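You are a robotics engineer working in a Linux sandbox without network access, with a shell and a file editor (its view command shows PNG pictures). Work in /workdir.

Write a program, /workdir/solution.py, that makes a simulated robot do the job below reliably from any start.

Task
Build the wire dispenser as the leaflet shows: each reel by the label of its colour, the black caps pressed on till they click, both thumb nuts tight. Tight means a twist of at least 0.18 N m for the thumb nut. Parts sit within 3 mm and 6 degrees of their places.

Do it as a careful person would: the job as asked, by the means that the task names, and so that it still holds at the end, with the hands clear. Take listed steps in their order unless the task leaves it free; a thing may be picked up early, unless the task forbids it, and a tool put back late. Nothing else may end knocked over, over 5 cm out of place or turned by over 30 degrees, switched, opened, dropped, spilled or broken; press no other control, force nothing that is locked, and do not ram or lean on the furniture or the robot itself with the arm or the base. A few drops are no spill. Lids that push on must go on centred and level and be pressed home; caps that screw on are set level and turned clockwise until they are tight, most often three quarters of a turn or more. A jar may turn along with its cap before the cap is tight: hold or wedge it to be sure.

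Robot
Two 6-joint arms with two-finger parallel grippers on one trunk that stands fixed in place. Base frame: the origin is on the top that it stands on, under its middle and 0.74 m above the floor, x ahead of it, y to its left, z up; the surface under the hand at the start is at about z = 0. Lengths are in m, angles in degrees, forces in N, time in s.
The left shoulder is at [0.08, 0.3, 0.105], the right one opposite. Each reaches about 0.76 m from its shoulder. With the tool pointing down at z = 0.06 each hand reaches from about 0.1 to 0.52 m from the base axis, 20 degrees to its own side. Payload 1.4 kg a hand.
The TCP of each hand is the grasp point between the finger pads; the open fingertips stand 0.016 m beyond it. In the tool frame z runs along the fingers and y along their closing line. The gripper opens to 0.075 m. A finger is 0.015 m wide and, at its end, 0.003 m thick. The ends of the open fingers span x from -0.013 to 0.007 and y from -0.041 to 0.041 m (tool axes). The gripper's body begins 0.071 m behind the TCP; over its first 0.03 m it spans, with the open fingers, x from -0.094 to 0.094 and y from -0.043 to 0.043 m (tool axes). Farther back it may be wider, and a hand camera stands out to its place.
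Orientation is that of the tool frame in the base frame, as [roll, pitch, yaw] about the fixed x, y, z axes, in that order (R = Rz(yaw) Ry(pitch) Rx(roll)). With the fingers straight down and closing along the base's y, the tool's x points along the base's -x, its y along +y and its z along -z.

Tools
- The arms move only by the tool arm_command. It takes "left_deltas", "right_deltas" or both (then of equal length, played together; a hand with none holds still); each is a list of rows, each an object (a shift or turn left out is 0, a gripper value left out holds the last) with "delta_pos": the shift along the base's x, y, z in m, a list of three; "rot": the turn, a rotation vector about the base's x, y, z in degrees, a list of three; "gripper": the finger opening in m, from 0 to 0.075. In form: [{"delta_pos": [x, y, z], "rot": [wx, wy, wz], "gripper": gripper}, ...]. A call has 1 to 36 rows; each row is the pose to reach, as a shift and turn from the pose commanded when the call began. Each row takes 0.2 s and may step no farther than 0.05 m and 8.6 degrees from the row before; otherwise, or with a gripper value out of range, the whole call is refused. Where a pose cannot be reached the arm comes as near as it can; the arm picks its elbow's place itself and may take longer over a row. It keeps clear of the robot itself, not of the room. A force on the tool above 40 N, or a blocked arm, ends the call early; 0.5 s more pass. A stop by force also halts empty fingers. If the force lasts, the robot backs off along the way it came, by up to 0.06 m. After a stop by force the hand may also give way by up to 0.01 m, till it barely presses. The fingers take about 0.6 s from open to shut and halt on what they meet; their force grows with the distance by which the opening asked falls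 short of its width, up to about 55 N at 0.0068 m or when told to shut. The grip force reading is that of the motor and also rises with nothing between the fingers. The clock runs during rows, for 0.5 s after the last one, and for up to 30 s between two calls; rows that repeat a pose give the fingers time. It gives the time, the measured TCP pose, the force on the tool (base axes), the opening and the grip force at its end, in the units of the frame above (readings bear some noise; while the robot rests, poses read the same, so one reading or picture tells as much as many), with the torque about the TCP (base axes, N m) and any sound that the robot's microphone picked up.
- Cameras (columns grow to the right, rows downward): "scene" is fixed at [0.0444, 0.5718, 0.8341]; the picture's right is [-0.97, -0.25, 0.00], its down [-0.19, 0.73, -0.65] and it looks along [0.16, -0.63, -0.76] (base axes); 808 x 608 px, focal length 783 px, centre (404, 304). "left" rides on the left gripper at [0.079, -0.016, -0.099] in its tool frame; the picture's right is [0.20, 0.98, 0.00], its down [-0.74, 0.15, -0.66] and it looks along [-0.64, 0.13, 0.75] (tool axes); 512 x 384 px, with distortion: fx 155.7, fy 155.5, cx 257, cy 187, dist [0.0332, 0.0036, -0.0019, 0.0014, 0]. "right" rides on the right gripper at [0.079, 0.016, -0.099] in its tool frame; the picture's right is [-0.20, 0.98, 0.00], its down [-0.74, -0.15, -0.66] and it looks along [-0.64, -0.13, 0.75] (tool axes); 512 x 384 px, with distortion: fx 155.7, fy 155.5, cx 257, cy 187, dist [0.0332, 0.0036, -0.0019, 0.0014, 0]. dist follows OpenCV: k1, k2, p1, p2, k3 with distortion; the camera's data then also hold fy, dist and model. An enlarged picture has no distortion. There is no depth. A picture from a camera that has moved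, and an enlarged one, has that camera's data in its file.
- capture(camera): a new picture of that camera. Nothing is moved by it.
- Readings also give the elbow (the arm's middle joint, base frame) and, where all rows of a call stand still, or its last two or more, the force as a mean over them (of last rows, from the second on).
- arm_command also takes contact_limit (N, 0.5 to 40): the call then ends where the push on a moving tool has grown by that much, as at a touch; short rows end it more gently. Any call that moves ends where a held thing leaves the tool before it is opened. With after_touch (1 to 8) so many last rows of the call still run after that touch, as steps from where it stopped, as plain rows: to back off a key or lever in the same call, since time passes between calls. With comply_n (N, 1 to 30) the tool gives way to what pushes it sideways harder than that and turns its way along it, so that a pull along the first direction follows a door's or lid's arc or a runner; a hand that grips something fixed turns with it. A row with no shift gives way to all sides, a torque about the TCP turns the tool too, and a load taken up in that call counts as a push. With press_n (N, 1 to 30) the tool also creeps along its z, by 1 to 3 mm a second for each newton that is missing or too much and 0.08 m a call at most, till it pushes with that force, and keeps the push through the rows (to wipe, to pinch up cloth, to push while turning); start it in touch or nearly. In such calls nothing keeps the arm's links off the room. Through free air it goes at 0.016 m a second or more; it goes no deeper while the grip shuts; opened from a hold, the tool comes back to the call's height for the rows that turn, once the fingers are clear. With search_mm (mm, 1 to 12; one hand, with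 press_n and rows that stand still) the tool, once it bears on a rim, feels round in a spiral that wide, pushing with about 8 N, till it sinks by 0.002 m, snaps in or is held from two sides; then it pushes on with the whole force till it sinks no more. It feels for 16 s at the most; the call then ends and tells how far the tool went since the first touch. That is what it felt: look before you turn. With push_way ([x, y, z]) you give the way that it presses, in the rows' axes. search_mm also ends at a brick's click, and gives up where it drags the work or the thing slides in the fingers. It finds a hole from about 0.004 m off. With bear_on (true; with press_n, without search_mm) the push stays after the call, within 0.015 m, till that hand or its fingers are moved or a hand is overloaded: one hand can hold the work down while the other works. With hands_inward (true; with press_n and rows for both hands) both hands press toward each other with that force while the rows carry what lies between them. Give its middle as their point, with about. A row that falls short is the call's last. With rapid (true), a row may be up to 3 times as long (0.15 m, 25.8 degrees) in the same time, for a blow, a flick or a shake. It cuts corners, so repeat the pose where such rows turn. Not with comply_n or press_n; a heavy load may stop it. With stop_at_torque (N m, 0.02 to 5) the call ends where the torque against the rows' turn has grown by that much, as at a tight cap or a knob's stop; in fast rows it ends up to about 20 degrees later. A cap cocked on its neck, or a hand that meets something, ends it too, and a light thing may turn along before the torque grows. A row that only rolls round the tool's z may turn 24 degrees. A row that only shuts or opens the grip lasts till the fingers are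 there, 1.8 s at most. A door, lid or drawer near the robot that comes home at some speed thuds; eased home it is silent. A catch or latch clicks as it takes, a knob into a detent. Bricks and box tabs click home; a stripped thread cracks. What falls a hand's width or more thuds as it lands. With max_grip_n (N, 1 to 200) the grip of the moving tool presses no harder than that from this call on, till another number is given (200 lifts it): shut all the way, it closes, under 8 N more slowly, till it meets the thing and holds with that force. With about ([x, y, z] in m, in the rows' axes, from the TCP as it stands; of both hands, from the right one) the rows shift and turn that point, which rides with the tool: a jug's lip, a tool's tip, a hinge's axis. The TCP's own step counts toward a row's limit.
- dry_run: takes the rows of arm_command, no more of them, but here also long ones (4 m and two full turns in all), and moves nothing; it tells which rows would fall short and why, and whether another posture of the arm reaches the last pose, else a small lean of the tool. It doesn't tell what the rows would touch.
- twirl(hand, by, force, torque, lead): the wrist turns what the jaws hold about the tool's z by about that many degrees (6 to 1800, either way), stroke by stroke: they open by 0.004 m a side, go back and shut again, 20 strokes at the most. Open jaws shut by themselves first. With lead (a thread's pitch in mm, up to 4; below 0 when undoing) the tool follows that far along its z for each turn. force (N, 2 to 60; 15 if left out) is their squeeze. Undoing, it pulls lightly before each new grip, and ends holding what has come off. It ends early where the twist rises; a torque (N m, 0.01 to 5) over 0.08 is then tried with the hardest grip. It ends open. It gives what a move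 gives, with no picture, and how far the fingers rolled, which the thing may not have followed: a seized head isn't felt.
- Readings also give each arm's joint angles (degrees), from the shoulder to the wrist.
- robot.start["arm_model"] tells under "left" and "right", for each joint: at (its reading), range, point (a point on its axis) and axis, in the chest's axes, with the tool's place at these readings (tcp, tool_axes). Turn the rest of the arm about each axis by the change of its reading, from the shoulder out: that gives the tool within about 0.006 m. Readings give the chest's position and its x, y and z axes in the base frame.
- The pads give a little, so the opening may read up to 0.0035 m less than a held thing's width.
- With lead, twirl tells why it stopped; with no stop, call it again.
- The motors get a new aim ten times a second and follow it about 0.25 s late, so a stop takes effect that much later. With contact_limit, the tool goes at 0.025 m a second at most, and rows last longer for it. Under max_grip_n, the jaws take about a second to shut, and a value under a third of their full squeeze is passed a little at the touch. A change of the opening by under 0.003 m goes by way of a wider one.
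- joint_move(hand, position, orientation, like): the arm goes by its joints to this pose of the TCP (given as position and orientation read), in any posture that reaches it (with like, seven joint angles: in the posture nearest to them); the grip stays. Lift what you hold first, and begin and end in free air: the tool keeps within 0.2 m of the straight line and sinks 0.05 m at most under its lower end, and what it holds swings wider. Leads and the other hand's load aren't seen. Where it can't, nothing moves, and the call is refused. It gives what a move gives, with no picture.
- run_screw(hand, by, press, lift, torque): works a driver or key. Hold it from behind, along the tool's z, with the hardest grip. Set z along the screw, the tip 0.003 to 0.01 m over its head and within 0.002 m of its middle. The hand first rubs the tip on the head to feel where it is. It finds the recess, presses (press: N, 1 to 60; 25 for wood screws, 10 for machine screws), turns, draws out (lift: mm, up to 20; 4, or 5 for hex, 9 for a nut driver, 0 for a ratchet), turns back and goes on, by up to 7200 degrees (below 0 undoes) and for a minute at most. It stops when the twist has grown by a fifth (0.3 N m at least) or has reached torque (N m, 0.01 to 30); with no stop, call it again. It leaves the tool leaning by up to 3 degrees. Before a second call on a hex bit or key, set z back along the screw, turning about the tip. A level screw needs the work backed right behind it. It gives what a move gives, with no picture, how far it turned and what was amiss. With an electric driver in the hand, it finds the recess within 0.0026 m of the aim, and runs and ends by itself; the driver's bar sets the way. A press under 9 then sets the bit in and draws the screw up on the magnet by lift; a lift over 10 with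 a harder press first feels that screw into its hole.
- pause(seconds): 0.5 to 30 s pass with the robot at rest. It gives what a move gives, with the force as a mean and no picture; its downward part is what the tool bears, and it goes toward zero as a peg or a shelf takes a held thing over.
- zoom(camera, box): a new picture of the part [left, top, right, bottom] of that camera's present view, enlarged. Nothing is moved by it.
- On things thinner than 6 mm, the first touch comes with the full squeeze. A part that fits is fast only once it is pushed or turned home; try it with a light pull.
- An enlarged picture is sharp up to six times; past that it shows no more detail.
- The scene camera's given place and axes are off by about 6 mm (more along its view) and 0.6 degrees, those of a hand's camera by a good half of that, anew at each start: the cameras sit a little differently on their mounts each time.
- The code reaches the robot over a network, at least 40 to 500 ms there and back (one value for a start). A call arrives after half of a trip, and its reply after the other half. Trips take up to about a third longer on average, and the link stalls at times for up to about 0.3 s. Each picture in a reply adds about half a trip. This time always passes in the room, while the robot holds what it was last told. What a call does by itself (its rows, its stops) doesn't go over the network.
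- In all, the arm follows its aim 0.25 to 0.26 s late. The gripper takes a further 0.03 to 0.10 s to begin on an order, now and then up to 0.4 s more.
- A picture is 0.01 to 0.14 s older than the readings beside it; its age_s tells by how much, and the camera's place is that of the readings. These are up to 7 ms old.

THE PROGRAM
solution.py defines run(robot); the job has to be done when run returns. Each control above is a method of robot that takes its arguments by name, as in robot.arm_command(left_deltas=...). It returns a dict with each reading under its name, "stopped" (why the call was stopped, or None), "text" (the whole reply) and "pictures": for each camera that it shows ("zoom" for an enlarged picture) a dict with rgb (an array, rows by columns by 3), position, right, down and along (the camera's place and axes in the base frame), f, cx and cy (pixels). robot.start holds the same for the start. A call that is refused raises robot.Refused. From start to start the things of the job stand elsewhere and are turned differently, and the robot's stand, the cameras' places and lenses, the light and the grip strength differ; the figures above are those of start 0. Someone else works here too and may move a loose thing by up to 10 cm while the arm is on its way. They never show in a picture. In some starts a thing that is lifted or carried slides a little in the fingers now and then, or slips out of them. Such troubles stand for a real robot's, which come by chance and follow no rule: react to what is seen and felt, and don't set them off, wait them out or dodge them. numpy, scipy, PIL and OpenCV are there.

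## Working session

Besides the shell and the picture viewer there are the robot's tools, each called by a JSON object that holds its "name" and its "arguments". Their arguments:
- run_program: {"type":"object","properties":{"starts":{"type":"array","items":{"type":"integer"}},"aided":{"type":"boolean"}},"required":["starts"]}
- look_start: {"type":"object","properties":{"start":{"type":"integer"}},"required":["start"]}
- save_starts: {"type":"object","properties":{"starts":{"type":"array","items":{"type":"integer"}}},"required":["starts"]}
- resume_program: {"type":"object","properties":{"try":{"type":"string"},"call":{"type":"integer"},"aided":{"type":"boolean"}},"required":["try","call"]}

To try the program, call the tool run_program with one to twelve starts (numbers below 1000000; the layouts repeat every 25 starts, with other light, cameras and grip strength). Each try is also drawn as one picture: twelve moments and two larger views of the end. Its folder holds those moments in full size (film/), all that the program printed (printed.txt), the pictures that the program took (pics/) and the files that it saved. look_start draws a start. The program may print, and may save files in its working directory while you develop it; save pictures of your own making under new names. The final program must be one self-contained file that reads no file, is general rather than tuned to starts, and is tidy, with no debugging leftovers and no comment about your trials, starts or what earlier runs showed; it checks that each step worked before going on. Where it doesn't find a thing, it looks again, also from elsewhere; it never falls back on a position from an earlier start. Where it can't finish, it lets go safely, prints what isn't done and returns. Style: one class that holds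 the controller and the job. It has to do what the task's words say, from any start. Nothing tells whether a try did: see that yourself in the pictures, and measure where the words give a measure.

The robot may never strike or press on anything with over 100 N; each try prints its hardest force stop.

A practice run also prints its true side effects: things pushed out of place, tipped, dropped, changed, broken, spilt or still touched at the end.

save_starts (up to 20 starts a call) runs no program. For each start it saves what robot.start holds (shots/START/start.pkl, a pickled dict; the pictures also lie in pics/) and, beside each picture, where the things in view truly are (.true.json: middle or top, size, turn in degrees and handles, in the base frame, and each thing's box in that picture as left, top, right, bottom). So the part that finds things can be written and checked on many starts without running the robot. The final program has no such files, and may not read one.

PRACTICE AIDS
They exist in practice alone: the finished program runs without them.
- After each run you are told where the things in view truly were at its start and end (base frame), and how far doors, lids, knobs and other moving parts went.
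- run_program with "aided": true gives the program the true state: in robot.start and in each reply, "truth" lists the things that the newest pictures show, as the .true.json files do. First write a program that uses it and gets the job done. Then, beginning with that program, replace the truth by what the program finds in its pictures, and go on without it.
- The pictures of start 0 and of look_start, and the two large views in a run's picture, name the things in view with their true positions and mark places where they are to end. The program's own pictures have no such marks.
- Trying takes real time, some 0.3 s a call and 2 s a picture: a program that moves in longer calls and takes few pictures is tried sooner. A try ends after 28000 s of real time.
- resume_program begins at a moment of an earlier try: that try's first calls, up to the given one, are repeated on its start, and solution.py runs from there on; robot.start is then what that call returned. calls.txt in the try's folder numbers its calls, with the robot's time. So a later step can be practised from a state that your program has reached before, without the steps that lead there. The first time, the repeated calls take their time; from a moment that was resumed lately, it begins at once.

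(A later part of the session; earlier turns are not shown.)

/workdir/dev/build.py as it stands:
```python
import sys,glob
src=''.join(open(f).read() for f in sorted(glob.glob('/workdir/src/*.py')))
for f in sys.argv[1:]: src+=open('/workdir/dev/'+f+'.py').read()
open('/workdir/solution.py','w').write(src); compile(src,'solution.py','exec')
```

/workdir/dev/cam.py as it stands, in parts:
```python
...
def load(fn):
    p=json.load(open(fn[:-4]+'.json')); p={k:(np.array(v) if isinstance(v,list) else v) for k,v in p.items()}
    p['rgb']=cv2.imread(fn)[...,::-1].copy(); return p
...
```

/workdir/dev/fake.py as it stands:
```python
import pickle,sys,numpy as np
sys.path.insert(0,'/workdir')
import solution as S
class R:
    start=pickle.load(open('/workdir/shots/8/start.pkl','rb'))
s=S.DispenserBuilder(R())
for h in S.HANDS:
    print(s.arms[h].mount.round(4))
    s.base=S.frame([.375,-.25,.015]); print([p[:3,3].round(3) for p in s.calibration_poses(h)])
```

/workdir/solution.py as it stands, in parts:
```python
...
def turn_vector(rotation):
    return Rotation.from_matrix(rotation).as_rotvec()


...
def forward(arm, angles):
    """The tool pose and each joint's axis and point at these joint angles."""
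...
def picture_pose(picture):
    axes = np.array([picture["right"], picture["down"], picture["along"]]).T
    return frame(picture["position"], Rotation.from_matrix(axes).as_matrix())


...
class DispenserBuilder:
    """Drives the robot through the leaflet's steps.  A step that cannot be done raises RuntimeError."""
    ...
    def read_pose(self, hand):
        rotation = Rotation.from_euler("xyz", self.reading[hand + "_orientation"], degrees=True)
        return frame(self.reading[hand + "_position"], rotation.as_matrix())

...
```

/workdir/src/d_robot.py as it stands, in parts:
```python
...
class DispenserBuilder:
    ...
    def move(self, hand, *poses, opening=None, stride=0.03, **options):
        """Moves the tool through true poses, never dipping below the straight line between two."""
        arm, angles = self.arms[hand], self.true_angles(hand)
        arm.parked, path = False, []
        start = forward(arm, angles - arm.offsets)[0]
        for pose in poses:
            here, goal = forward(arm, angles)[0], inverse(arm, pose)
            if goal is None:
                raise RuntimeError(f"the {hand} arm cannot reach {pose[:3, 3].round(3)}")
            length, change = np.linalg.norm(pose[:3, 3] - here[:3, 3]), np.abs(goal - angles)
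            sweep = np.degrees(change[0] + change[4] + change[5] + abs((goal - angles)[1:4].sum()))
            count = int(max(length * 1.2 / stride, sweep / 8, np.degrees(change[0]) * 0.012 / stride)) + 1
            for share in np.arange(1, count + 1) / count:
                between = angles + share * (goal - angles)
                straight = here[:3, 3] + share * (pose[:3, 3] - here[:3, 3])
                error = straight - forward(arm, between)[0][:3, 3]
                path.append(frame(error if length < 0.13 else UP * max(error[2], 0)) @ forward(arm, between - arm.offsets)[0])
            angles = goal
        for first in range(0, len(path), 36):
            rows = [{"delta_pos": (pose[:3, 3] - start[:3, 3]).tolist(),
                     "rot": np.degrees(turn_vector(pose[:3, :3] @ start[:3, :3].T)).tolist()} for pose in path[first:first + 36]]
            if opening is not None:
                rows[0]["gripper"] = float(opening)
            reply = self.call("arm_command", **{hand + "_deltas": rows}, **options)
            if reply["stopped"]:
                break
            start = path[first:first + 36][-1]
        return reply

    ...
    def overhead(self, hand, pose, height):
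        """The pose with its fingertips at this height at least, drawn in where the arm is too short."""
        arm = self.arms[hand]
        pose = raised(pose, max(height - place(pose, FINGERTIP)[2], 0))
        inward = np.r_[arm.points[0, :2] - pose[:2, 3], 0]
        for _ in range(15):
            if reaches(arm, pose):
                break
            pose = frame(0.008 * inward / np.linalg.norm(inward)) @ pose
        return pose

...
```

View /workdir/start0/pics/000_scene.png

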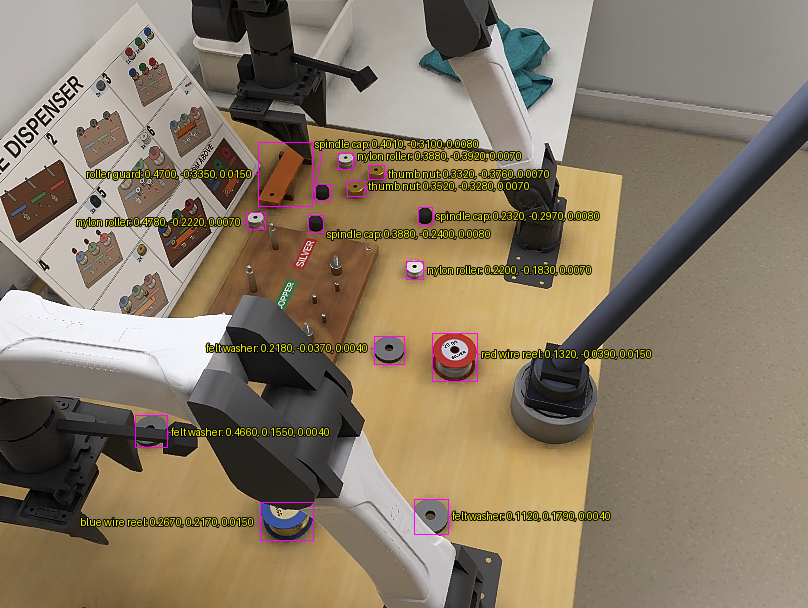

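```bash
cd /workdir && cat shots/8/pics/000_scene.true.json | head -c 1500; ls runs; python3 - <<'E'
import pickle
s=pickle.load(open('shots/8/start.pkl','rb'))
print(s.keys()); print(s['arm_model'])
for h in ('left','right'): print({k:v for k,v in s['pictures'][h].items() if k!='rgb'})
E
```

```text
{"time_s": 0.0, "things": [{"name": "felt washer", "centre": [0.23, 0.237, 0.004], "size": [0.04, 0.038, 0.008], "yaw": -163.0, "tilt": 0, "foot_top_z": [0.0, 0.008], "box": [221, 338, 252, 369]}, {"name": "blue wire reel", "centre": [0.346, 0.161, 0.015], "size": [0.056, 0.056, 0.03], "yaw": 137.0, "tilt": 0, "foot_top_z": [0.0, 0.03], "box": [273, 245, 317, 291]}, {"name": "nylon roller", "centre": [0.214, -0.181, 0.007], "size": [0.024, 0.023, 0.014], "yaw": 136.0, "tilt": 0, "foot_top_z": [0.0, 0.014], "box": [542, 353, 561, 373]}, {"name": "felt washer", "centre": [0.264, 0.102, 0.004], "size": [0.04, 0.038, 0.008], "yaw": -26.0, "tilt": 0, "foot_top_z": [0.0, 0.008], "box": [323, 313, 353, 343]}, {"name": "green wire reel", "centre": [0.488, 0.175, 0.015], "size": [0.056, 0.056, 0.03], "yaw": 22.0, "tilt": 0, "foot_top_z": [0.0, 0.03], "box": [268, 151, 310, 196]}, {"name": "nylon roller", "centre": [0.199, -0.243, 0.007], "size": [0.024, 0.023, 0.014], "yaw": 178.0, "tilt": 0, "foot_top_z": [0.0, 0.014], "box": [589, 364, 610, 384]}, {"name": "felt washer", "centre": [0.415, 0.314, 0.004], "size": [0.04, 0.038, 0.008], "yaw": 11.0, "tilt": 0, "foot_top_z": [0.0, 0.008], "box": [174, 211, 203, 240]}, {"name": "red wire reel", "centre": [0.132, 0.097, 0.015], "size": [0.056, 0.056, 0.03], "yaw": -141.0, "tilt": 0, "foot_top_z": [0.0, 0.03], "box": [316, 401, 361, 448]}, {"name": "nylon roller", "centre": [0.2, -0.011, 0.007], "size": [0.024, 0.023, 0.014], "yaw": -30.0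, 003_start5
004_start13
005_start8
006_start1
006_start21
006_start7
006_start8
dict_keys(['stopped', 'text', 'time', 'left_position', 'left_orientation', 'left_ft_force', 'left_moment', 'left_width', 'left_grasp_force', 'left_joint angles', 'left_elbow', 'right_position', 'right_orientation', 'right_ft_force', 'right_moment', 'right_width', 'right_grasp_force', 'right_joint angles', 'right_elbow', 'chest position', 'chest axes', 'pictures', 'arm_model'])
{'left': {'at': [0.27, 24.75, 0.0, 73.11, 81.69, 89.54, 0.8], 'range': [[-148.0, 173.0], [-88.0, 118.0], [0.0, 0.0], [2.0, 175.0], [-88.0, 88.0], [2.0, 178.0], [-118.0, 118.0]], 'point': [[0.06, 0.3, -0.0409], [0.08, 0.2999, 0.0], [0.08, 0.2999, 0.0], [0.1905, 0.2994, 0.2398], [0.4414, 0.2982, 0.2657], [0.4815, 0.298, 0.192], [0.4423, 0.2979, 0.1564]], 'axis': [[0.0, 0.0, -1.0], [0.0047, 1.0, 0.0], [0.0, 0.0, 0.0], [0.0047, 1.0, 0.0], [0.0047, 1.0, 0.0], [1.0, -0.0047, 0.0079], [-0.0079, 0.0081, 0.9999]], 'slides': [False, False, False, False, False, False, False], 'tcp': [0.3993, 0.2965, 0.0251], 'tool_axes': [[-0.9999, -0.0093, -0.0078], [-0.0092, 0.9999, -0.0081], [0.0079, -0.0081, -0.9999]]}, 'right': {'at': [0.24, 24.91, 0.0, 72.75, 81.94, 89.59, 0.64], 'range': [[-148.0, 173.0], [-88.0, 118.0], [0.0, 0.0], [2.0, 175.0], [-88.0, 88.0], [2.0, 178.0], [-118.0, 118.0]], 'point': [[0.06, -0.3, -0.0409], [0.08, -0.2999, 0.0], [0.08, -0.2999, 0.0], [0.1912, -0.2994, 0.2395], [0.442, -0.2984, 0.2663], [0.482, -0.2983, 0.1925], [0.4428, -0.2982, 0.157]], 'axis': [[0.0, 0.0, 1.0], [-0.0041, 1.0, 0.0], [0.0, 0.0, 0.0], [-0.0041, 1.0, 0.0], [-0.0041, 1.0, 0.0], [-1.0, -0.0041, -0.0069], [0.0068, 0.0072, -1.0]], 'slides': [False, False, False, False, False, False, False], 'tcp': [0.3997, -0.2969, 0.0257], 'tool_axes': [[-1.0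, 0.007, -0.0068], [0.0069, 1.0, 0.0073], [0.0068, 0.0072, -1.0]]}}
{'position': array([0.3196, 0.2797, 0.2287]), 'right': array([-0.2118,  0.9772, -0.0085]), 'down': array([0.7322, 0.1644, 0.661 ]), 'along': array([ 0.6474,  0.1338, -0.7503]), 'f': 155.7, 'cx': 257.0, 'cy': 187.0, 'fy': 155.5, 'dist': array([ 0.0332,  0.0036, -0.0019,  0.0014,  0.    ]), 'model': 'radial', 'age_s': 0.039}
{'position': array([ 0.3197, -0.281 ,  0.23  ]), 'right': array([0.2096, 0.9777, 0.0094]), 'down': array([ 0.7331, -0.1634,  0.6602]), 'along': array([ 0.6471, -0.1315, -0.7511]), 'f': 155.7, 'cx': 257.0, 'cy': 187.0, 'fy': 155.5, 'dist': array([ 0.0332,  0.0036, -0.0019,  0.0014,  0.    ]), 'model': 'radial', 'age_s': 0.021}
```

```bash
cd /workdir && python3 - <<'E'
import pickle,sys,numpy as np
sys.path.insert(0,'/workdir')
import solution as S
np.set_printoptions(suppress=True,linewidth=200)
for n in range(0,25,3):
    class R: start=pickle.load(open(f'/workdir/shots/{n}/start.pkl','rb'))
    s=S.DispenserBuilder(R())
    for h in S.HANDS:
        m=np.linalg.inv(s.read_pose(h))@S.picture_pose(R.start['pictures'][h])
        g=s.arms[h].given_mount
        d=np.linalg.inv(s.read_pose(h))@s.arms[h].home_pose
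        print(n,h,(m[:3,3]*1000).round(1),np.degrees(S.turn_vector(m[:3,:3])).round(2),'|',(g[:3,3]*1000).round(1),np.degrees(S.turn_vector(g[:3,:3])).round(2),(d[:3,3]*1000).round(1), np.degrees(S.turn_vector(d[:3,:3])).round(2), np.array(R.start[h+'_joint angles'])-R.start['arm_model'][h]['at'])
E
```

```text
0 right [  79.5   16.5 -100. ] [-29.52 -36.31  96.8 ] | [ 79.3  16.5 -99.7] [-29.48 -36.27  96.85] [ 0.1  0.  -0.3] [ 0.02 -0.04 -0.04] [-0.01  0.04  0.    0.    0.01 -0.02  0.03]
0 left [ 79.4 -16.2 -99.4] [-34.38 -27.96  74.71] | [ 79.2 -16.1 -99. ] [-34.35 -28.    74.73] [ 0.2 -0.  -0.4] [-0.03  0.01 -0.04] [ 0.04  0.03  0.   -0.04  0.01 -0.03  0.  ]
3 right [ 78.7  16.9 -99.8] [-29.53 -36.33  96.74] | [  78.7   16.7 -100. ] [-29.52 -36.26  96.73] [0.  0.1 0.1] [ 0.03 -0.05  0.03] [-0.03 -0.03  0.    0.04  0.04 -0.03  0.03]
3 left [ 78.4 -16.1 -98.9] [-34.39 -28.04  74.56] | [ 78.6 -15.9 -99.1] [-34.36 -28.    74.57] [-0.3 -0.2  0.2] [-0.01 -0.05  0.01] [-0.02 -0.03  0.   -0.01  0.   -0.01 -0.02]
6 right [  78.7   16.2 -100. ] [-29.41 -36.24  96.77] | [ 78.6  16.3 -99.9] [-29.43 -36.23  96.78] [ 0.1 -0.1 -0.1] [ 0.02  0.01 -0.01] [ 0.03  0.01  0.    0.02 -0.03 -0.03  0.04]
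6 left [ 78.5 -16.8 -99.1] [-34.29 -27.85  74.66] | [ 78.3 -16.8 -99.2] [-34.28 -27.93  74.68] [0.3 0.1 0.1] [-0.04  0.05 -0.04] [ 0.05 -0.03  0.   -0.04  0.03 -0.05  0.  ]
9 right [ 78.6  16.8 -99.9] [-29.52 -36.3   96.86] | [ 78.9  16.7 -99.6] [-29.52 -36.24  96.82] [-0.3  0.  -0.4] [ 0.02 -0.03  0.05] [ 0.01  0.    0.    0.04  0.   -0.03 -0.04]
9 left [ 78.7 -16.  -99. ] [-34.33 -28.    74.71] | [ 78.9 -16.  -98.7] [-34.37 -27.95  74.69] [-0.2 -0.1 -0.3] [ 0.05 -0.01  0.04] [-0.05  0.03  0.   -0.01 -0.01  0.04 -0.01]
12 right [ 79.1  16.7 -99.9] [-29.54 -36.23  96.82] | [ 79.3  16.5 -99.8] [-29.57 -36.25  96.81] [-0.1  0.2  0. ] [-0.    0.03  0.01] [-0.04 -0.03  0.    0.03 -0.02  0.    0.05]
12 left [ 79.3 -16.1 -99.1] [-34.43 -27.98  74.71] | [ 79.4 -16.3 -99. ] [-34.42 -27.97  74.7 ] [-0.1  0.2 -0.1] [-0.01 -0.01  0.01] [-0.04 -0.01  0.    0.04 -0.01 -0.02 -0.03]
15 right [  79.    15.9 -100.1] [-29.46 -36.2   96.74] | [ 78.9  16.1 -99.9] [-29.43 -36.23  96.73] [ 0.1 -0.1 -0.2] [-0.03 -0.   -0.  ] [ 0.01 -0.03  0.    0.04  0.02  0.04  0.01]
15 left [ 78.9 -16.7 -99.1] [-34.21 -27.89  74.56] | [ 78.9 -16.8 -99. ] [-34.26 -27.91  74.6 ] [0.1 0.  0. ] [ 0.04  0.04 -0.04] [-0.05 -0.01  0.    0.05  0.02  0.05  0.02]
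18 right [ 78.6  15.9 -99.8] [-29.58 -36.22  96.8 ] | [ 78.6  15.9 -99.7] [-29.6  -36.21  96.85] [-0.   0.  -0.1] [ 0.03  0.01 -0.04] [-0.04 -0.02  0.    0.02  0.   -0.04  0.  ]
18 left [ 78.8 -16.7 -98.8] [-34.4  -27.96  74.76] | [ 78.6 -16.6 -98.8] [-34.42 -27.94  74.73] [ 0.2 -0.1 -0. ] [0.01 0.01 0.03] [-0.02  0.02  0.    0.   -0.02  0.01  0.02]
21 right [ 79.4  16.8 -99.8] [-29.49 -36.19  96.9 ] | [ 79.5  16.7 -99.6] [-29.51 -36.24  96.83] [-0.   0.1 -0.1] [-0.05  0.05  0.05] [ 0.05  0.    0.   -0.05  0.    0.04  0.  ]
21 left [ 78.7 -16.2 -98.2] [-34.35 -27.94  74.67] | [ 78.7 -16.2 -98.1] [-34.34 -27.96  74.71] [-0.  -0.  -0.1] [-0.   -0.   -0.05] [ 0.01 -0.02  0.    0.02  0.   -0.01 -0.04]
24 right [ 78.5  16.3 -99.9] [-29.54 -36.3   96.85] | [  78.4   16.3 -100. ] [-29.53 -36.28  96.82] [-0.  -0.1  0.1] [-0.01 -0.02  0.03] [ 0.01  0.01  0.    0.03  0.03  0.03 -0.02]
24 left [ 78.5 -16.3 -98.8] [-34.36 -28.07  74.68] | [ 78.3 -16.4 -99. ] [-34.36 -28.01  74.7 ] [0.1 0.  0.2] [ 0.04 -0.04  0.01] [ 0.04  0.02  0.    0.05 -0.01  0.03  0.05]
```

```bash
cd /workdir && python3 - <<'E'
import pickle,sys,numpy as np
sys.path.insert(0,'/workdir')
import solution as S
np.set_printoptions(suppress=True,linewidth=200)
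for n in (1,8):
    st,L=pickle.load(open(f'runs/006_start{n}/log.pkl','rb'))[:2]
    class R: start=st
    s=S.DispenserBuilder(R())
    out={'left':[],'right':[]}
    for e in L:
        c,k,r=e[:3]
        if 'left_position' in r: s.reading=r
        elif k.get('camera') in S.HANDS:
            h=k['camera']; p=list(r['pictures'].values())[0]
            if c!='capture': continue
            m=np.linalg.inv(s.read_pose(h))@S.picture_pose(p)
            f=S.forward(s.arms[h],np.radians(s.reading[h+'_joint angles'])[S.JOINTS])[0]
            m2=np.linalg.inv(f)@S.picture_pose(p)
            d=np.linalg.inv(f)@s.read_pose(h)
            out[h].append(np.r_[m[:3,3]*1000,np.degrees(S.turn_vector(m[:3,:3])),m2[:3,3]*1000,d[:3,3]*1000])
    for h in out:
        a=np.array(out[h]); print(n,h,len(a),a.mean(0).round(2),'\n   sd',a.std(0).round(2), (s.arms[h].given_mount[:3,3]*1000).round(2))
E
```

```text
Traceback (most recent call last):
  File "<stdin>", line 8, in <module>
  File "/workdir/solution.py", line 343, in __init__
    self.arms = {hand: self.describe_arm(hand) for hand in HANDS}
                       ~~~~~~~~~~~~~~~~~^^^^^^
  File "/workdir/solution.py", line 353, in describe_arm
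    model, chest = self.robot.start["arm_model"][hand], np.array(self.robot.start["chest position"])
                   ~~~~~~~~~~~~~~~~^^^^^^^^^^^^^
TypeError: tuple indices must be integers or slices, not str
```

```bash
cd /workdir && python3 - <<'E'
import pickle,sys,numpy as np
sys.path.insert(0,'/workdir')
import solution as S
np.set_printoptions(suppress=True,linewidth=200)
for n in (1,8):
    L=pickle.load(open(f'runs/006_start{n}/log.pkl','rb'))
    print(type(L),len(L),[type(x) for x in L[0]], L[0][0])
    class R: start=pickle.load(open(f'/workdir/shots/{n}/start.pkl','rb'))
    s=S.DispenserBuilder(R())
    out={'left':[],'right':[]}
    for e in L:
        c,k,r=e[:3]
        if 'left_position' in r: s.reading=r
        elif k.get('camera') in S.HANDS:
            h=k['camera']; p=list(r['pictures'].values())[0]
            if c!='capture': continue
            m=np.linalg.inv(s.read_pose(h))@S.picture_pose(p)
            f=S.forward(s.arms[h],np.radians(s.reading[h+'_joint angles'])[S.JOINTS])[0]
            m2=np.linalg.inv(f)@S.picture_pose(p)
            d=np.linalg.inv(f)@s.read_pose(h)
            out[h].append(np.r_[m[:3,3]*1000,np.degrees(S.turn_vector(m[:3,:3])),m2[:3,3]*1000,d[:3,3]*1000])
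    for h in out:
        a=np.array(out[h]); print(n,h,len(a),a.mean(0).round(2),'\n   sd',a.std(0).round(2), (s.arms[h].given_mount[:3,3]*1000).round(2))
E
```

```text
<class 'list'> 172 [<class 'str'>, <class 'dict'>, <class 'dict'>] start
1 left 28 [ 78.68 -16.14 -99.12 -34.29 -27.86  74.7   78.77 -16.18 -99.09   0.13  -0.05   0.07] 
   sd [0.69 1.09 0.75 0.31 0.33 0.49 0.71 1.12 0.78 0.21 0.22 0.21] [ 78.62 -16.09 -99.07]
1 right 32 [ 78.73  16.17 -99.65 -29.6  -36.14  96.82  78.67  16.22 -99.6   -0.11   0.06   0.02] 
   sd [0.72 1.14 0.64 0.33 0.25 0.5  0.75 1.17 0.72 0.19 0.2  0.26] [ 78.34  16.28 -99.47]
<class 'list'> 167 [<class 'str'>, <class 'dict'>, <class 'dict'>] start
8 left 27 [ 78.89 -16.81 -98.91 -34.37 -27.92  74.74  78.96 -17.18 -98.72   0.08  -0.4    0.2 ] 
   sd [0.41 0.81 0.43 0.24 0.24 0.31 0.4  0.78 0.47 0.24 0.22 0.28] [ 79.28 -17.06 -98.99]
8 right 29 [ 79.31  16.2  -99.88 -29.55 -36.16  96.81  79.6   16.1  -99.83   0.26  -0.07   0.03] 
   sd [0.35 0.6  0.27 0.13 0.17 0.3  0.41 0.59 0.28 0.19 0.27 0.19] [ 79.63  15.87 -99.63]
```

```bash
cd /workdir && python3 - <<'E'
import pickle,sys,numpy as np
sys.path.insert(0,'/workdir')
import solution as S
np.set_printoptions(suppress=True,linewidth=200)
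for n in (1,):
    L=pickle.load(open(f'runs/006_start{n}/log.pkl','rb'))
    class R: start=pickle.load(open(f'/workdir/shots/{n}/start.pkl','rb'))
    s=S.DispenserBuilder(R())
    for e in L[20:90]:
        c,k,r=e[:3]
        if 'left_position' in r: s.reading=r; print(c,list(k), len(list(k.values())[0]) if c=='arm_command' else '',r['time'])
        elif k.get('camera') in S.HANDS:
            h=k['camera']; p=list(r['pictures'].values())[0]
            if c!='capture': continue
            d=np.linalg.inv(s.read_pose(h))@S.picture_pose(p)@np.linalg.inv(s.arms[h].given_mount)
            print('   ',c,h,(d[:3,3]*1000).round(1),np.degrees(S.turn_vector(d[:3,:3])).round(2))
E
```

```text
arm_command ['left_deltas'] 15 30.9
    capture left [ 0.6 -0.3  0. ] [0.07 0.09 0.03]
arm_command ['left_deltas'] 8 34.1
    capture left [ 1.3 -0.6 -0.3] [-0.08  0.27 -0.49]
arm_command ['left_deltas'] 10 37.3
    capture left [ 0.7 -0.2 -0.1] [0.25 0.18 0.66]
arm_command ['left_deltas'] 10 40.5
    capture left [-0.4 -0.4 -0. ] [-0.02  0.02 -0.89]
arm_command ['left_deltas'] 7 43.1
    capture left [-0.3  0.5 -0.1] [ 0.08 -0.13  0.88]
arm_command ['left_deltas'] 2 44.7
    capture left [ 3.9 -0.8 -0.5] [0.53 0.96 0.47]
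arm_command ['left_deltas'] 7 47.3
    capture left [-0.5 -0.7  0.7] [-0.02 -0.19 -0.32]
arm_command ['left_deltas'] 6 49.8
    capture left [ 2.2 -0.6 -0.9] [ 0.12  0.73 -0.21]
arm_command ['left_deltas'] 7 52.4
    capture left [ 0.  -0.8  0.2] [-0.01 -0.03 -0.84]
arm_command ['left_deltas'] 7 55.0
    capture left [-1.3  0.7  0.3] [-0.05 -0.6   0.79]
arm_command ['left_deltas'] 12 58.6
    capture left [ 0.  -0.1  0.3] [0.22 0.07 0.94]
arm_command ['left_deltas'] 12 62.2
    capture left [-0.2 -0.8 -0.1] [ 0.06 -0.13 -0.71]
arm_command ['left_deltas'] 7 65.0
    capture left [-0.1  0.2  0.2] [0.19 0.04 0.48]
arm_command ['left_deltas'] 9 68.0
    capture left [-0.2 -0.1 -0.1] [ 0.14 -0.09  0.16]
arm_command ['left_deltas'] 5 70.1
    capture left [0.8 0.3 0.3] [-0.01  0.16 -0.91]
arm_command ['left_deltas'] 3 72.2
arm_command ['left_deltas'] 1 73.2
arm_command ['left_deltas'] 1 74.2
arm_command ['left_deltas'] 1 75.1
    capture left [ 0.1 -0.1  0. ] [ 0.06 -0.06 -0.01]
arm_command ['left_deltas'] 1 76.6
arm_command ['left_deltas'] 1 77.5
    capture left [ 0.2 -0.2 -0. ] [ 0.1  -0.01 -0.03]
arm_command ['left_deltas'] 1 79.0
    capture left [-0.1 -0.4  0. ] [ 0.09  0.03 -0.04]
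arm_command ['left_deltas'] 1 80.4
    capture left [-0.2 -0.3 -0.2] [ 0.1  -0.01  0.02]
arm_command ['left_deltas'] 1 81.8
    capture left [-0.3  0.2 -0. ] [ 0.1   0.07 -0.05]
arm_command ['left_deltas'] 1 83.2
    capture left [ 0.2 -0.2 -0. ] [0.06 0.04 0.  ]
arm_command ['left_deltas'] 1 84.6
    capture left [ 0.2 -0.4  0.3] [ 0.03 -0.   -0.03]
arm_command ['left_deltas'] 1 85.9
arm_command ['left_deltas'] 1 87.0
arm_command ['left_deltas'] 1 87.9
arm_command ['left_deltas'] 1 88.9
arm_command ['left_deltas'] 1 89.9
arm_command ['left_deltas'] 1 90.8
arm_command ['left_deltas'] 1 91.8
arm_command ['left_deltas'] 1 92.8
arm_command ['left_deltas'] 1 93.8
arm_command ['left_deltas'] 1 94.8
    capture left [ 0.2 -0.7 -0. ] [ 0.07  0.05 -0.01]
arm_command ['left_deltas'] 1 96.2
arm_command ['left_deltas'] 1 97.2
    capture left [-0.2 -0.5  0. ] [ 0.08  0.01 -0.01]
arm_command ['left_deltas'] 1 98.5
    capture left [-0.  -0.4  0.1] [ 0.09  0.   -0.01]
arm_command ['left_deltas'] 1 100.2
arm_command ['left_deltas'] 1 101.1
arm_command ['left_deltas'] 10 103.9
arm_command ['left_deltas'] 19 108.5
arm_command ['right_deltas'] 19 113.1
```

```bash
cd /workdir && python3 - <<'E'
import re
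p='src/d_robot.py'; s=open(p).read()
s=s.replace("        for _ in range(15):\n            if reaches","        for _ in range(45):\n            if reaches")
s=s.replace("""            angles = goal
        for first in""","""            angles = goal
        path += path[-1:] * min(len(path) - 1, 2)      # gives the soft joints time to arrive
        for first in""")
open(p,'w').write(s)
E
python3 dev/build.py probe1 hook && python3 dev/fake.py
```

```text
[[-2.028e-01 -7.387e-01 -6.428e-01  7.960e-02]
 [ 9.792e-01 -1.536e-01 -1.325e-01  1.590e-02]
 [-9.000e-04 -6.563e-01  7.545e-01 -9.960e-02]
 [ 0.000e+00  0.000e+00  0.000e+00  1.000e+00]]
[array([ 0.316, -0.259,  0.117]), array([ 0.346, -0.194,  0.117]), array([ 0.365, -0.312,  0.117]), array([ 0.335, -0.256,  0.117]), array([ 0.237, -0.272,  0.116]), array([ 0.32 , -0.35 ,  0.116]), array([ 0.292, -0.172,  0.116])]
[[ 0.2028 -0.7388 -0.6427  0.0793]
 [ 0.9792  0.1523  0.1339 -0.0171]
 [-0.0011 -0.6565  0.7543 -0.099 ]
 [ 0.      0.      0.      1.    ]]
[array([ 0.27 , -0.066,  0.117]), array([ 0.315, -0.059,  0.117]), array([ 0.241, -0.102,  0.117]), array([ 0.319, -0.153,  0.117]), array([ 0.238, -0.01 ,  0.116]), array([ 0.206, -0.084,  0.116]), array([ 0.318, -0.02 ,  0.116])]
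```

{"name": "run_program", "arguments": {"starts": [1,7,8,21], "aided": true}}

```text
start 1: the program ran to its end; ended at 321 s after 182 calls; force stops 0; side effects: none; picture: runs/007_start1/film.png
truly, at the start (base frame, m): felt washer middle [0.166, 0.007, 0.004], turned 32.0 degrees; blue wire reel middle [0.226, 0.425, 0.015], turned 106.0 degrees; nylon roller middle [0.211, -0.256, 0.007], turned 108.0 degrees; felt washer middle [0.212, -0.075, 0.004], turned -156.0 degrees; green wire reel middle [0.367, 0.333, 0.015], turned -65.0 degrees; nylon roller middle [0.4, -0.156, 0.007], turned 106.0 degrees; felt washer middle [0.249, 0.295, 0.004], turned -178.0 degrees; red wire reel middle [0.213, 0.144, 0.015], turned -50.0 degrees; roller guard middle [0.502, -0.273, 0.015], turned -100.0 degrees; spindle cap middle [0.266, -0.195, 0.008], turned -68.0 degrees; spindle cap middle [0.298, -0.143, 0.008], turned 16.0 degrees; spindle cap middle [0.423, -0.21, 0.008], turned -64.0 degrees; thumb nut middle [0.226, -0.338, 0.007], turned 121.0 degrees; thumb nut middle [0.428, -0.284, 0.007], turned 56.0 degrees; wooden rest middle [0.502, -0.273, 0.006], turned -100.0 degrees; yellow jig peg middle [0.405, 0.491, 0.027], turned 90.0 degrees
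truly, at the end (base frame, m): felt washer middle [0.166, 0.007, 0.004], turned 32.0 degrees; blue wire reel middle [0.242, 0.46, 0.015], turned 120.0 degrees; nylon roller middle [0.211, -0.256, 0.007], turned 108.0 degrees; green wire reel middle [0.367, 0.333, 0.015], turned -65.0 degrees; nylon roller middle [0.397, -0.151, 0.007], turned 111.0 degrees; felt washer middle [0.249, 0.295, 0.004], turned -178.0 degrees; red wire reel middle [0.213, 0.144, 0.015], turned -50.0 degrees; nylon roller middle [0.216, -0.14, 0.007], turned 178.0 degrees; roller guard middle [0.502, -0.273, 0.015], turned -100.0 degrees; spindle cap middle [0.239, -0.214, 0.008], turned 8.0 degrees; spindle cap middle [0.298, -0.143, 0.008], turned 16.0 degrees; spindle cap middle [0.423, -0.21, 0.008], turned -64.0 degrees; thumb nut middle [0.216, -0.326, 0.007], turned 142.0 degrees; thumb nut middle [0.428, -0.284, 0.007], turned 56.0 degrees; teal t-shirt middle [0.212, -0.639, 0.022]; red jig peg middle [0.305, 0.539, 0.027], turned 90.0 degrees
approached as far as the arm can: row 6 (row 6: the arm would meet the robot's body; short by 0.007 m and 0.0 degrees)
  #175 t=307.4 arm_command: None left hand out of reach, approached as far as the arm can: row 1 (row 1: the arm would meet the robot's body; short by 0.021 m and 0.0 degrees)
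  #176 t=308.4 arm_command: None left hand out of reach, approached as far as the arm can: row 1 (row 1: the arm would meet the robot's body; short by 0.022 m and 0.0 degrees)
  #177 t=309.4 arm_command: None left hand out of reach, approached as far as the arm can: row 1 (row 1: the arm would meet the robot's body; short by 0.022 m and 0.0 degrees)
  #178 t=310.4 arm_command: None left hand out of reach, approached as far as the arm can: row 1 (row 1: the arm would meet the robot's body; short by 0.021 m and 0.0 degrees)
  #179 t=311.4 arm_command: None left hand out of reach, approached as far as the arm can: row 1 (row 1: the arm would meet the robot's body; short by 0.023 m and 0.0 degrees)
............................................................................................................................................................................................................................................................................................................................................................................................................................................................................................................................................................................................................................................................................................................................................................................................................................................................................................................................................................................................................................................................................................................................................................................................................................................................................................................................................................................................................................................................................................................................................................

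start 7: the program ran to its end; ended at 315 s after 169 calls; force stops 2, the hardest at 48 N; side effects: none; picture: runs/007_start7/film.png
truly, at the start (base frame, m): felt washer middle [0.191, -0.225, 0.004], turned 109.0 degrees; blue wire reel middle [0.372, 0.11, 0.015], turned 57.0 degrees; nylon roller middle [0.152, -0.346, 0.007], turned -174.0 degrees; felt washer middle [0.176, -0.107, 0.004], turned 60.0 degrees; green wire reel middle [0.632, 0.131, 0.015], turned -122.0 degrees; nylon roller middle [0.235, -0.52, 0.007], turned -159.0 degrees; felt washer middle [0.418, 0.005, 0.004], turned -138.0 degrees; red wire reel middle [0.23, 0.157, 0.015], turned 32.0 degrees; nylon roller middle [0.372, -0.52, 0.007], turned -55.0 degrees; roller guard middle [0.464, -0.426, 0.015], turned -97.0 degrees; spindle cap middle [0.269, -0.359, 0.008], turned 101.0 degrees; spindle cap middle [0.383, -0.407, 0.008], turned 54.0 degrees; spindle cap middle [0.371, -0.351, 0.008], turned -117.0 degrees; thumb nut middle [0.292, -0.445, 0.007], turned 42.0 degrees; thumb nut middle [0.38, -0.47, 0.007], turned 158.0 degrees; yellow jig peg middle [0.405, 0.291, 0.027], turned 90.0 degrees
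truly, at the end (base frame, m): felt washer middle [0.191, -0.225, 0.004], turned 109.0 degrees; blue wire reel middle [0.372, 0.11, 0.015], turned 57.0 degrees; nylon roller middle [0.152, -0.346, 0.007], turned -174.0 degrees; felt washer middle [0.176, -0.108, 0.004], turned 59.0 degrees; green wire reel middle [0.632, 0.131, 0.015], turned -122.0 degrees; nylon roller middle [0.256, -0.504, 0.007], turned -162.0 degrees; felt washer middle [0.418, 0.005, 0.004], turned -138.0 degrees; red wire reel middle [0.233, 0.158, 0.015], turned 34.0 degrees; nylon roller middle [0.372, -0.52, 0.007], turned -55.0 degrees; roller guard middle [0.464, -0.426, 0.015], turned -97.0 degrees; spindle cap middle [0.265, -0.369, 0.008], turned 101.0 degrees; spindle cap middle [0.383, -0.407, 0.008], turned 54.0 degrees; spindle cap middle [0.371, -0.351, 0.008], turned -117.0 degrees; thumb nut middle [0.284, -0.457, 0.007], turned 37.0 degrees; thumb nut middle [0.38, -0.47, 0.007], turned 158.0 degrees; red jig peg middle [0.305, 0.339, 0.027], turned 90.0 degrees
ommand: None stops so far: 2, the hardest at 48 N
reel left at grasp [-0.7  0.8 -0. ] [-6.2, 3.9, 20.7]
  #157 t=290.6 arm_command: None stops so far: 2, the hardest at 48 N
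 width 0.0546 26.8 [ 5.4 -6.   1. ]
  #158 t=292.3 arm_command: None stops so far: 2, the hardest at 48 N
 width 0.0546 26.9
  #160 t=294.8 arm_command: None stops so far: 2, the hardest at 48 N
  #161 t=295.7 arm_command: None stops so far: 2, the hardest at 48 N
  #162 t=296.6 arm_command: None stops so far: 2, the hardest at 48 N
  #163 t=297.4 arm_command: None stops so far: 2, the hardest at 48 N
  #164 t=298.3 arm_command: None stops so far: 2, the hardest at 48 N
  #165 t=299.2 arm_command: None stops so far: 2, the hardest at 48 N
  #166 t=301.5 arm_command: None stops so far: 2, the hardest at 48 N
  #167 t=303.2 arm_command: None stops so far: 2, the hardest at 48 N
  #168 t=311.2 arm_command: None stops so far: 2, the hardest at 48 N
  #169 t=314.6 arm_command: None stops so far: 2, the hardest at 48 N
............................................................................................................................................................................................................................................................................................................................................................................................................................................................................................................................................................................................................................................................................................................................................................................................................................................................................................................................................................................................................................................................................................................................................................................................................................................................................................................................................................................................................................................................................................................................................................

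start 8: the program ran to its end; ended at 297 s after 176 calls; force stops 7, the hardest at 54 N; side effects: none; picture: runs/007_start8/film.png
truly, at the start (base frame, m): felt washer middle [0.23, 0.237, 0.004], turned -163.0 degrees; blue wire reel middle [0.346, 0.161, 0.015], turned 137.0 degrees; nylon roller middle [0.214, -0.181, 0.007], turned 136.0 degrees; felt washer middle [0.264, 0.102, 0.004], turned -26.0 degrees; green wire reel middle [0.488, 0.175, 0.015], turned 22.0 degrees; nylon roller middle [0.199, -0.243, 0.007], turned 178.0 degrees; felt washer middle [0.415, 0.314, 0.004], turned 11.0 degrees; red wire reel middle [0.132, 0.097, 0.015], turned -141.0 degrees; nylon roller middle [0.2, -0.011, 0.007], turned -30.0 degrees; roller guard middle [0.485, -0.352, 0.015], turned -100.0 degrees; spindle cap middle [0.168, -0.291, 0.008], turned 9.0 degrees; spindle cap middle [0.285, -0.238, 0.008], turned -25.0 degrees; spindle cap middle [0.353, -0.285, 0.008], turned 31.0 degrees; thumb nut middle [0.379, -0.333, 0.007], turned 130.0 degrees; yellow jig peg middle [0.405, 0.391, 0.027], turned 90.0 degrees; yellow jig peg middle [0.355, 0.391, 0.027], turned 90.0 degrees
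truly, at the end (base frame, m): felt washer middle [0.23, 0.237, 0.004], turned -163.0 degrees; blue wire reel middle [0.346, 0.161, 0.015], turned 137.0 degrees; nylon roller middle [0.213, -0.179, 0.007], turned 136.0 degrees; felt washer middle [0.264, 0.102, 0.004], turned -26.0 degrees; green wire reel middle [0.488, 0.175, 0.015], turned 22.0 degrees; nylon roller middle [0.199, -0.243, 0.007], turned 178.0 degrees; felt washer middle [0.415, 0.314, 0.004], turned 11.0 degrees; red wire reel middle [0.13, 0.098, 0.015], turned -142.0 degrees; nylon roller middle [0.2, -0.011, 0.007], turned -30.0 degrees; roller guard middle [0.485, -0.352, 0.015], turned -100.0 degrees; spindle cap middle [0.168, -0.291, 0.008], turned 9.0 degrees; spindle cap middle [0.279, -0.221, 0.008], turned -34.0 degrees; spindle cap middle [0.353, -0.285, 0.008], turned 31.0 degrees; thumb nut middle [0.153, -0.39, 0.007], turned 93.0 degrees; thumb nut middle [0.378, -0.325, 0.007], turned 137.0 degrees; teal t-shirt middle [0.212, -0.739, 0.022]
command: None stops so far: 7, the hardest at 54 N
  #162 t=269.0 arm_command: None stops so far: 7, the hardest at 54 N
  #164 t=271.6 arm_command: None stops so far: 7, the hardest at 54 N
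  #165 t=272.4 arm_command: None stops so far: 7, the hardest at 54 N
reel left at grasp [ 0.2 -0.  -0.3] [-0.1, 1.0, 2.1]
  #167 t=274.4 arm_command: None stops so far: 7, the hardest at 54 N
 width 0.0543 29.3 [-0.  -1.9 -0.1]
  #168 t=276.1 arm_command: None stops so far: 7, the hardest at 54 N
 width 0.0543 28.5
  #170 t=278.6 arm_command: None stops so far: 7, the hardest at 54 N
  #171 t=279.5 arm_command: None stops so far: 7, the hardest at 54 N
  #172 t=280.4 arm_command: None stops so far: 7, the hardest at 54 N
  #173 t=282.3 arm_command: None stops so far: 7, the hardest at 54 N
  #174 t=284.0 arm_command: None stops so far: 7, the hardest at 54 N
  #175 t=291.9 arm_command: None stops so far: 7, the hardest at 54 N
  #176 t=297.2 arm_command: None stops so far: 7, the hardest at 54 N
............................................................................................................................................................................................................................................................................................................................................................................................................................................................................................................................................................................................................................................................................................................................................................................................................................................................................................................................................................................................................................................................................................................................................................................................................................................................................................................................................................................................................................................................................................................................................................

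start 21: the program ran to its end; ended at 286 s after 162 calls; force stops 0; side effects: none; picture: runs/007_start21/film.png
truly, at the start (base frame, m): felt washer middle [0.338, 0.292, 0.004], turned 40.0 degrees; blue wire reel middle [0.286, 0.412, 0.015], turned 167.0 degrees; nylon roller middle [0.6, -0.27, 0.007], turned -102.0 degrees; felt washer middle [0.359, 0.218, 0.004], turned 104.0 degrees; green wire reel middle [0.409, 0.392, 0.015], turned 158.0 degrees; nylon roller middle [0.208, -0.062, 0.007], turned -45.0 degrees; felt washer middle [0.476, 0.247, 0.004], turned -79.0 degrees; red wire reel middle [0.254, 0.209, 0.015], turned 9.0 degrees; nylon roller middle [0.315, -0.311, 0.007], turned 138.0 degrees; roller guard middle [0.455, -0.222, 0.015], turned -86.0 degrees; spindle cap middle [0.257, -0.126, 0.008], turned 1.0 degrees; spindle cap middle [0.391, -0.231, 0.008], turned -104.0 degrees; spindle cap middle [0.333, -0.149, 0.008], turned 80.0 degrees; thumb nut middle [0.198, -0.286, 0.007], turned -145.0 degrees; thumb nut middle [0.439, -0.341, 0.007], turned -141.0 degrees; wooden rest middle [0.455, -0.222, 0.006], turned -86.0 degrees
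truly, at the end (base frame, m): felt washer middle [0.34, 0.294, 0.004], turned 34.0 degrees; blue wire reel middle [0.286, 0.412, 0.015], turned 167.0 degrees; nylon roller middle [0.6, -0.27, 0.007], turned -102.0 degrees; felt washer middle [0.359, 0.218, 0.004], turned 104.0 degrees; green wire reel middle [0.409, 0.392, 0.015], turned 158.0 degrees; nylon roller middle [0.208, -0.062, 0.007], turned -45.0 degrees; felt washer middle [0.476, 0.247, 0.004], turned -79.0 degrees; red wire reel middle [0.255, 0.211, 0.015], turned 9.0 degrees; nylon roller middle [0.316, -0.311, 0.007], turned 139.0 degrees; roller guard middle [0.455, -0.222, 0.015], turned -86.0 degrees; spindle cap middle [0.257, -0.127, 0.008], turned 1.0 degrees; spindle cap middle [0.391, -0.231, 0.008], turned -104.0 degrees; spindle cap middle [0.333, -0.149, 0.008], turned 80.0 degrees; thumb nut middle [0.198, -0.286, 0.007], turned -145.0 degrees; thumb nut middle [0.441, -0.342, 0.007], turned -142.0 degrees; teal t-shirt middle [0.212, -0.639, 0.022]
33 2.57 3.73 1.76] [-0.3  1.7 -0.7] [ 0.35 -0.05 -0.01]
sight right True 196 52 [0.56 0.41 1.21 3.64 6.35 2.54] [-2.  -1.2 -1.5] [-0.23  0.19  0.24]
sight right True 249 87 [0.47 0.24 0.5  2.42 4.52 1.15] [ 1.8 -2.3 -1. ] [-0.31  0.35 -0.07]
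sight right True 259 108 [0.3  0.4  0.48 2.25 3.03 1.79] [-2.2  1.5  0.6] [-0.27  0.14  0.14]
calibrated right [ 0.02  0.27  0.37 -0.07 -0.49 -1.43] [ 0.16 -0.35 -0.16] [0.3725 0.0187 0.0161] 0.18352721905771643
roller right at grasp [-0.1 -0.4  0.1] [-0.9, 0.7, 1.5]
 width 0.022 28.0 [ 0.5  0.1 -1.4]
 width 0.022 28.3
cap right at grasp [ 0.   0.1 -0.1] [-0.7, 0.7, 1.8]
 width 0.0211 27.0 [ 1.2 -0.2 -0.1]
 width 0.0211 27.3
nut right at grasp [-1.1 -0.3 -0.9] [5.8, -0.3, -0.4]
 width 0.0245 28.5 [-1.8  0.2 -0.7]
 width 0.0245 28.3
washer left at grasp [ 0.2  0.1 -0.2] [1.0, -0.4, -0.1]
 width 0.0371 28.7 [-0.9  0.4 -1.1]
 width 0.0371 29.2
reel left at grasp [-0.2 -0.5  0.2] [0.8, -0.2, 0.7]
 width 0.0534 28.8 [ 0.1 -0.1 -0.3]
 width 0.0534 28.1
............................................................................................................................................................................................................................................................................................................................................................................................................................................................................................................................................................................................................................................................................................................................................................................................................................................................................................................................................................................................................................................................................................................................................................................................................................................................................................................................................................................................................................................................................................................................................................
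```

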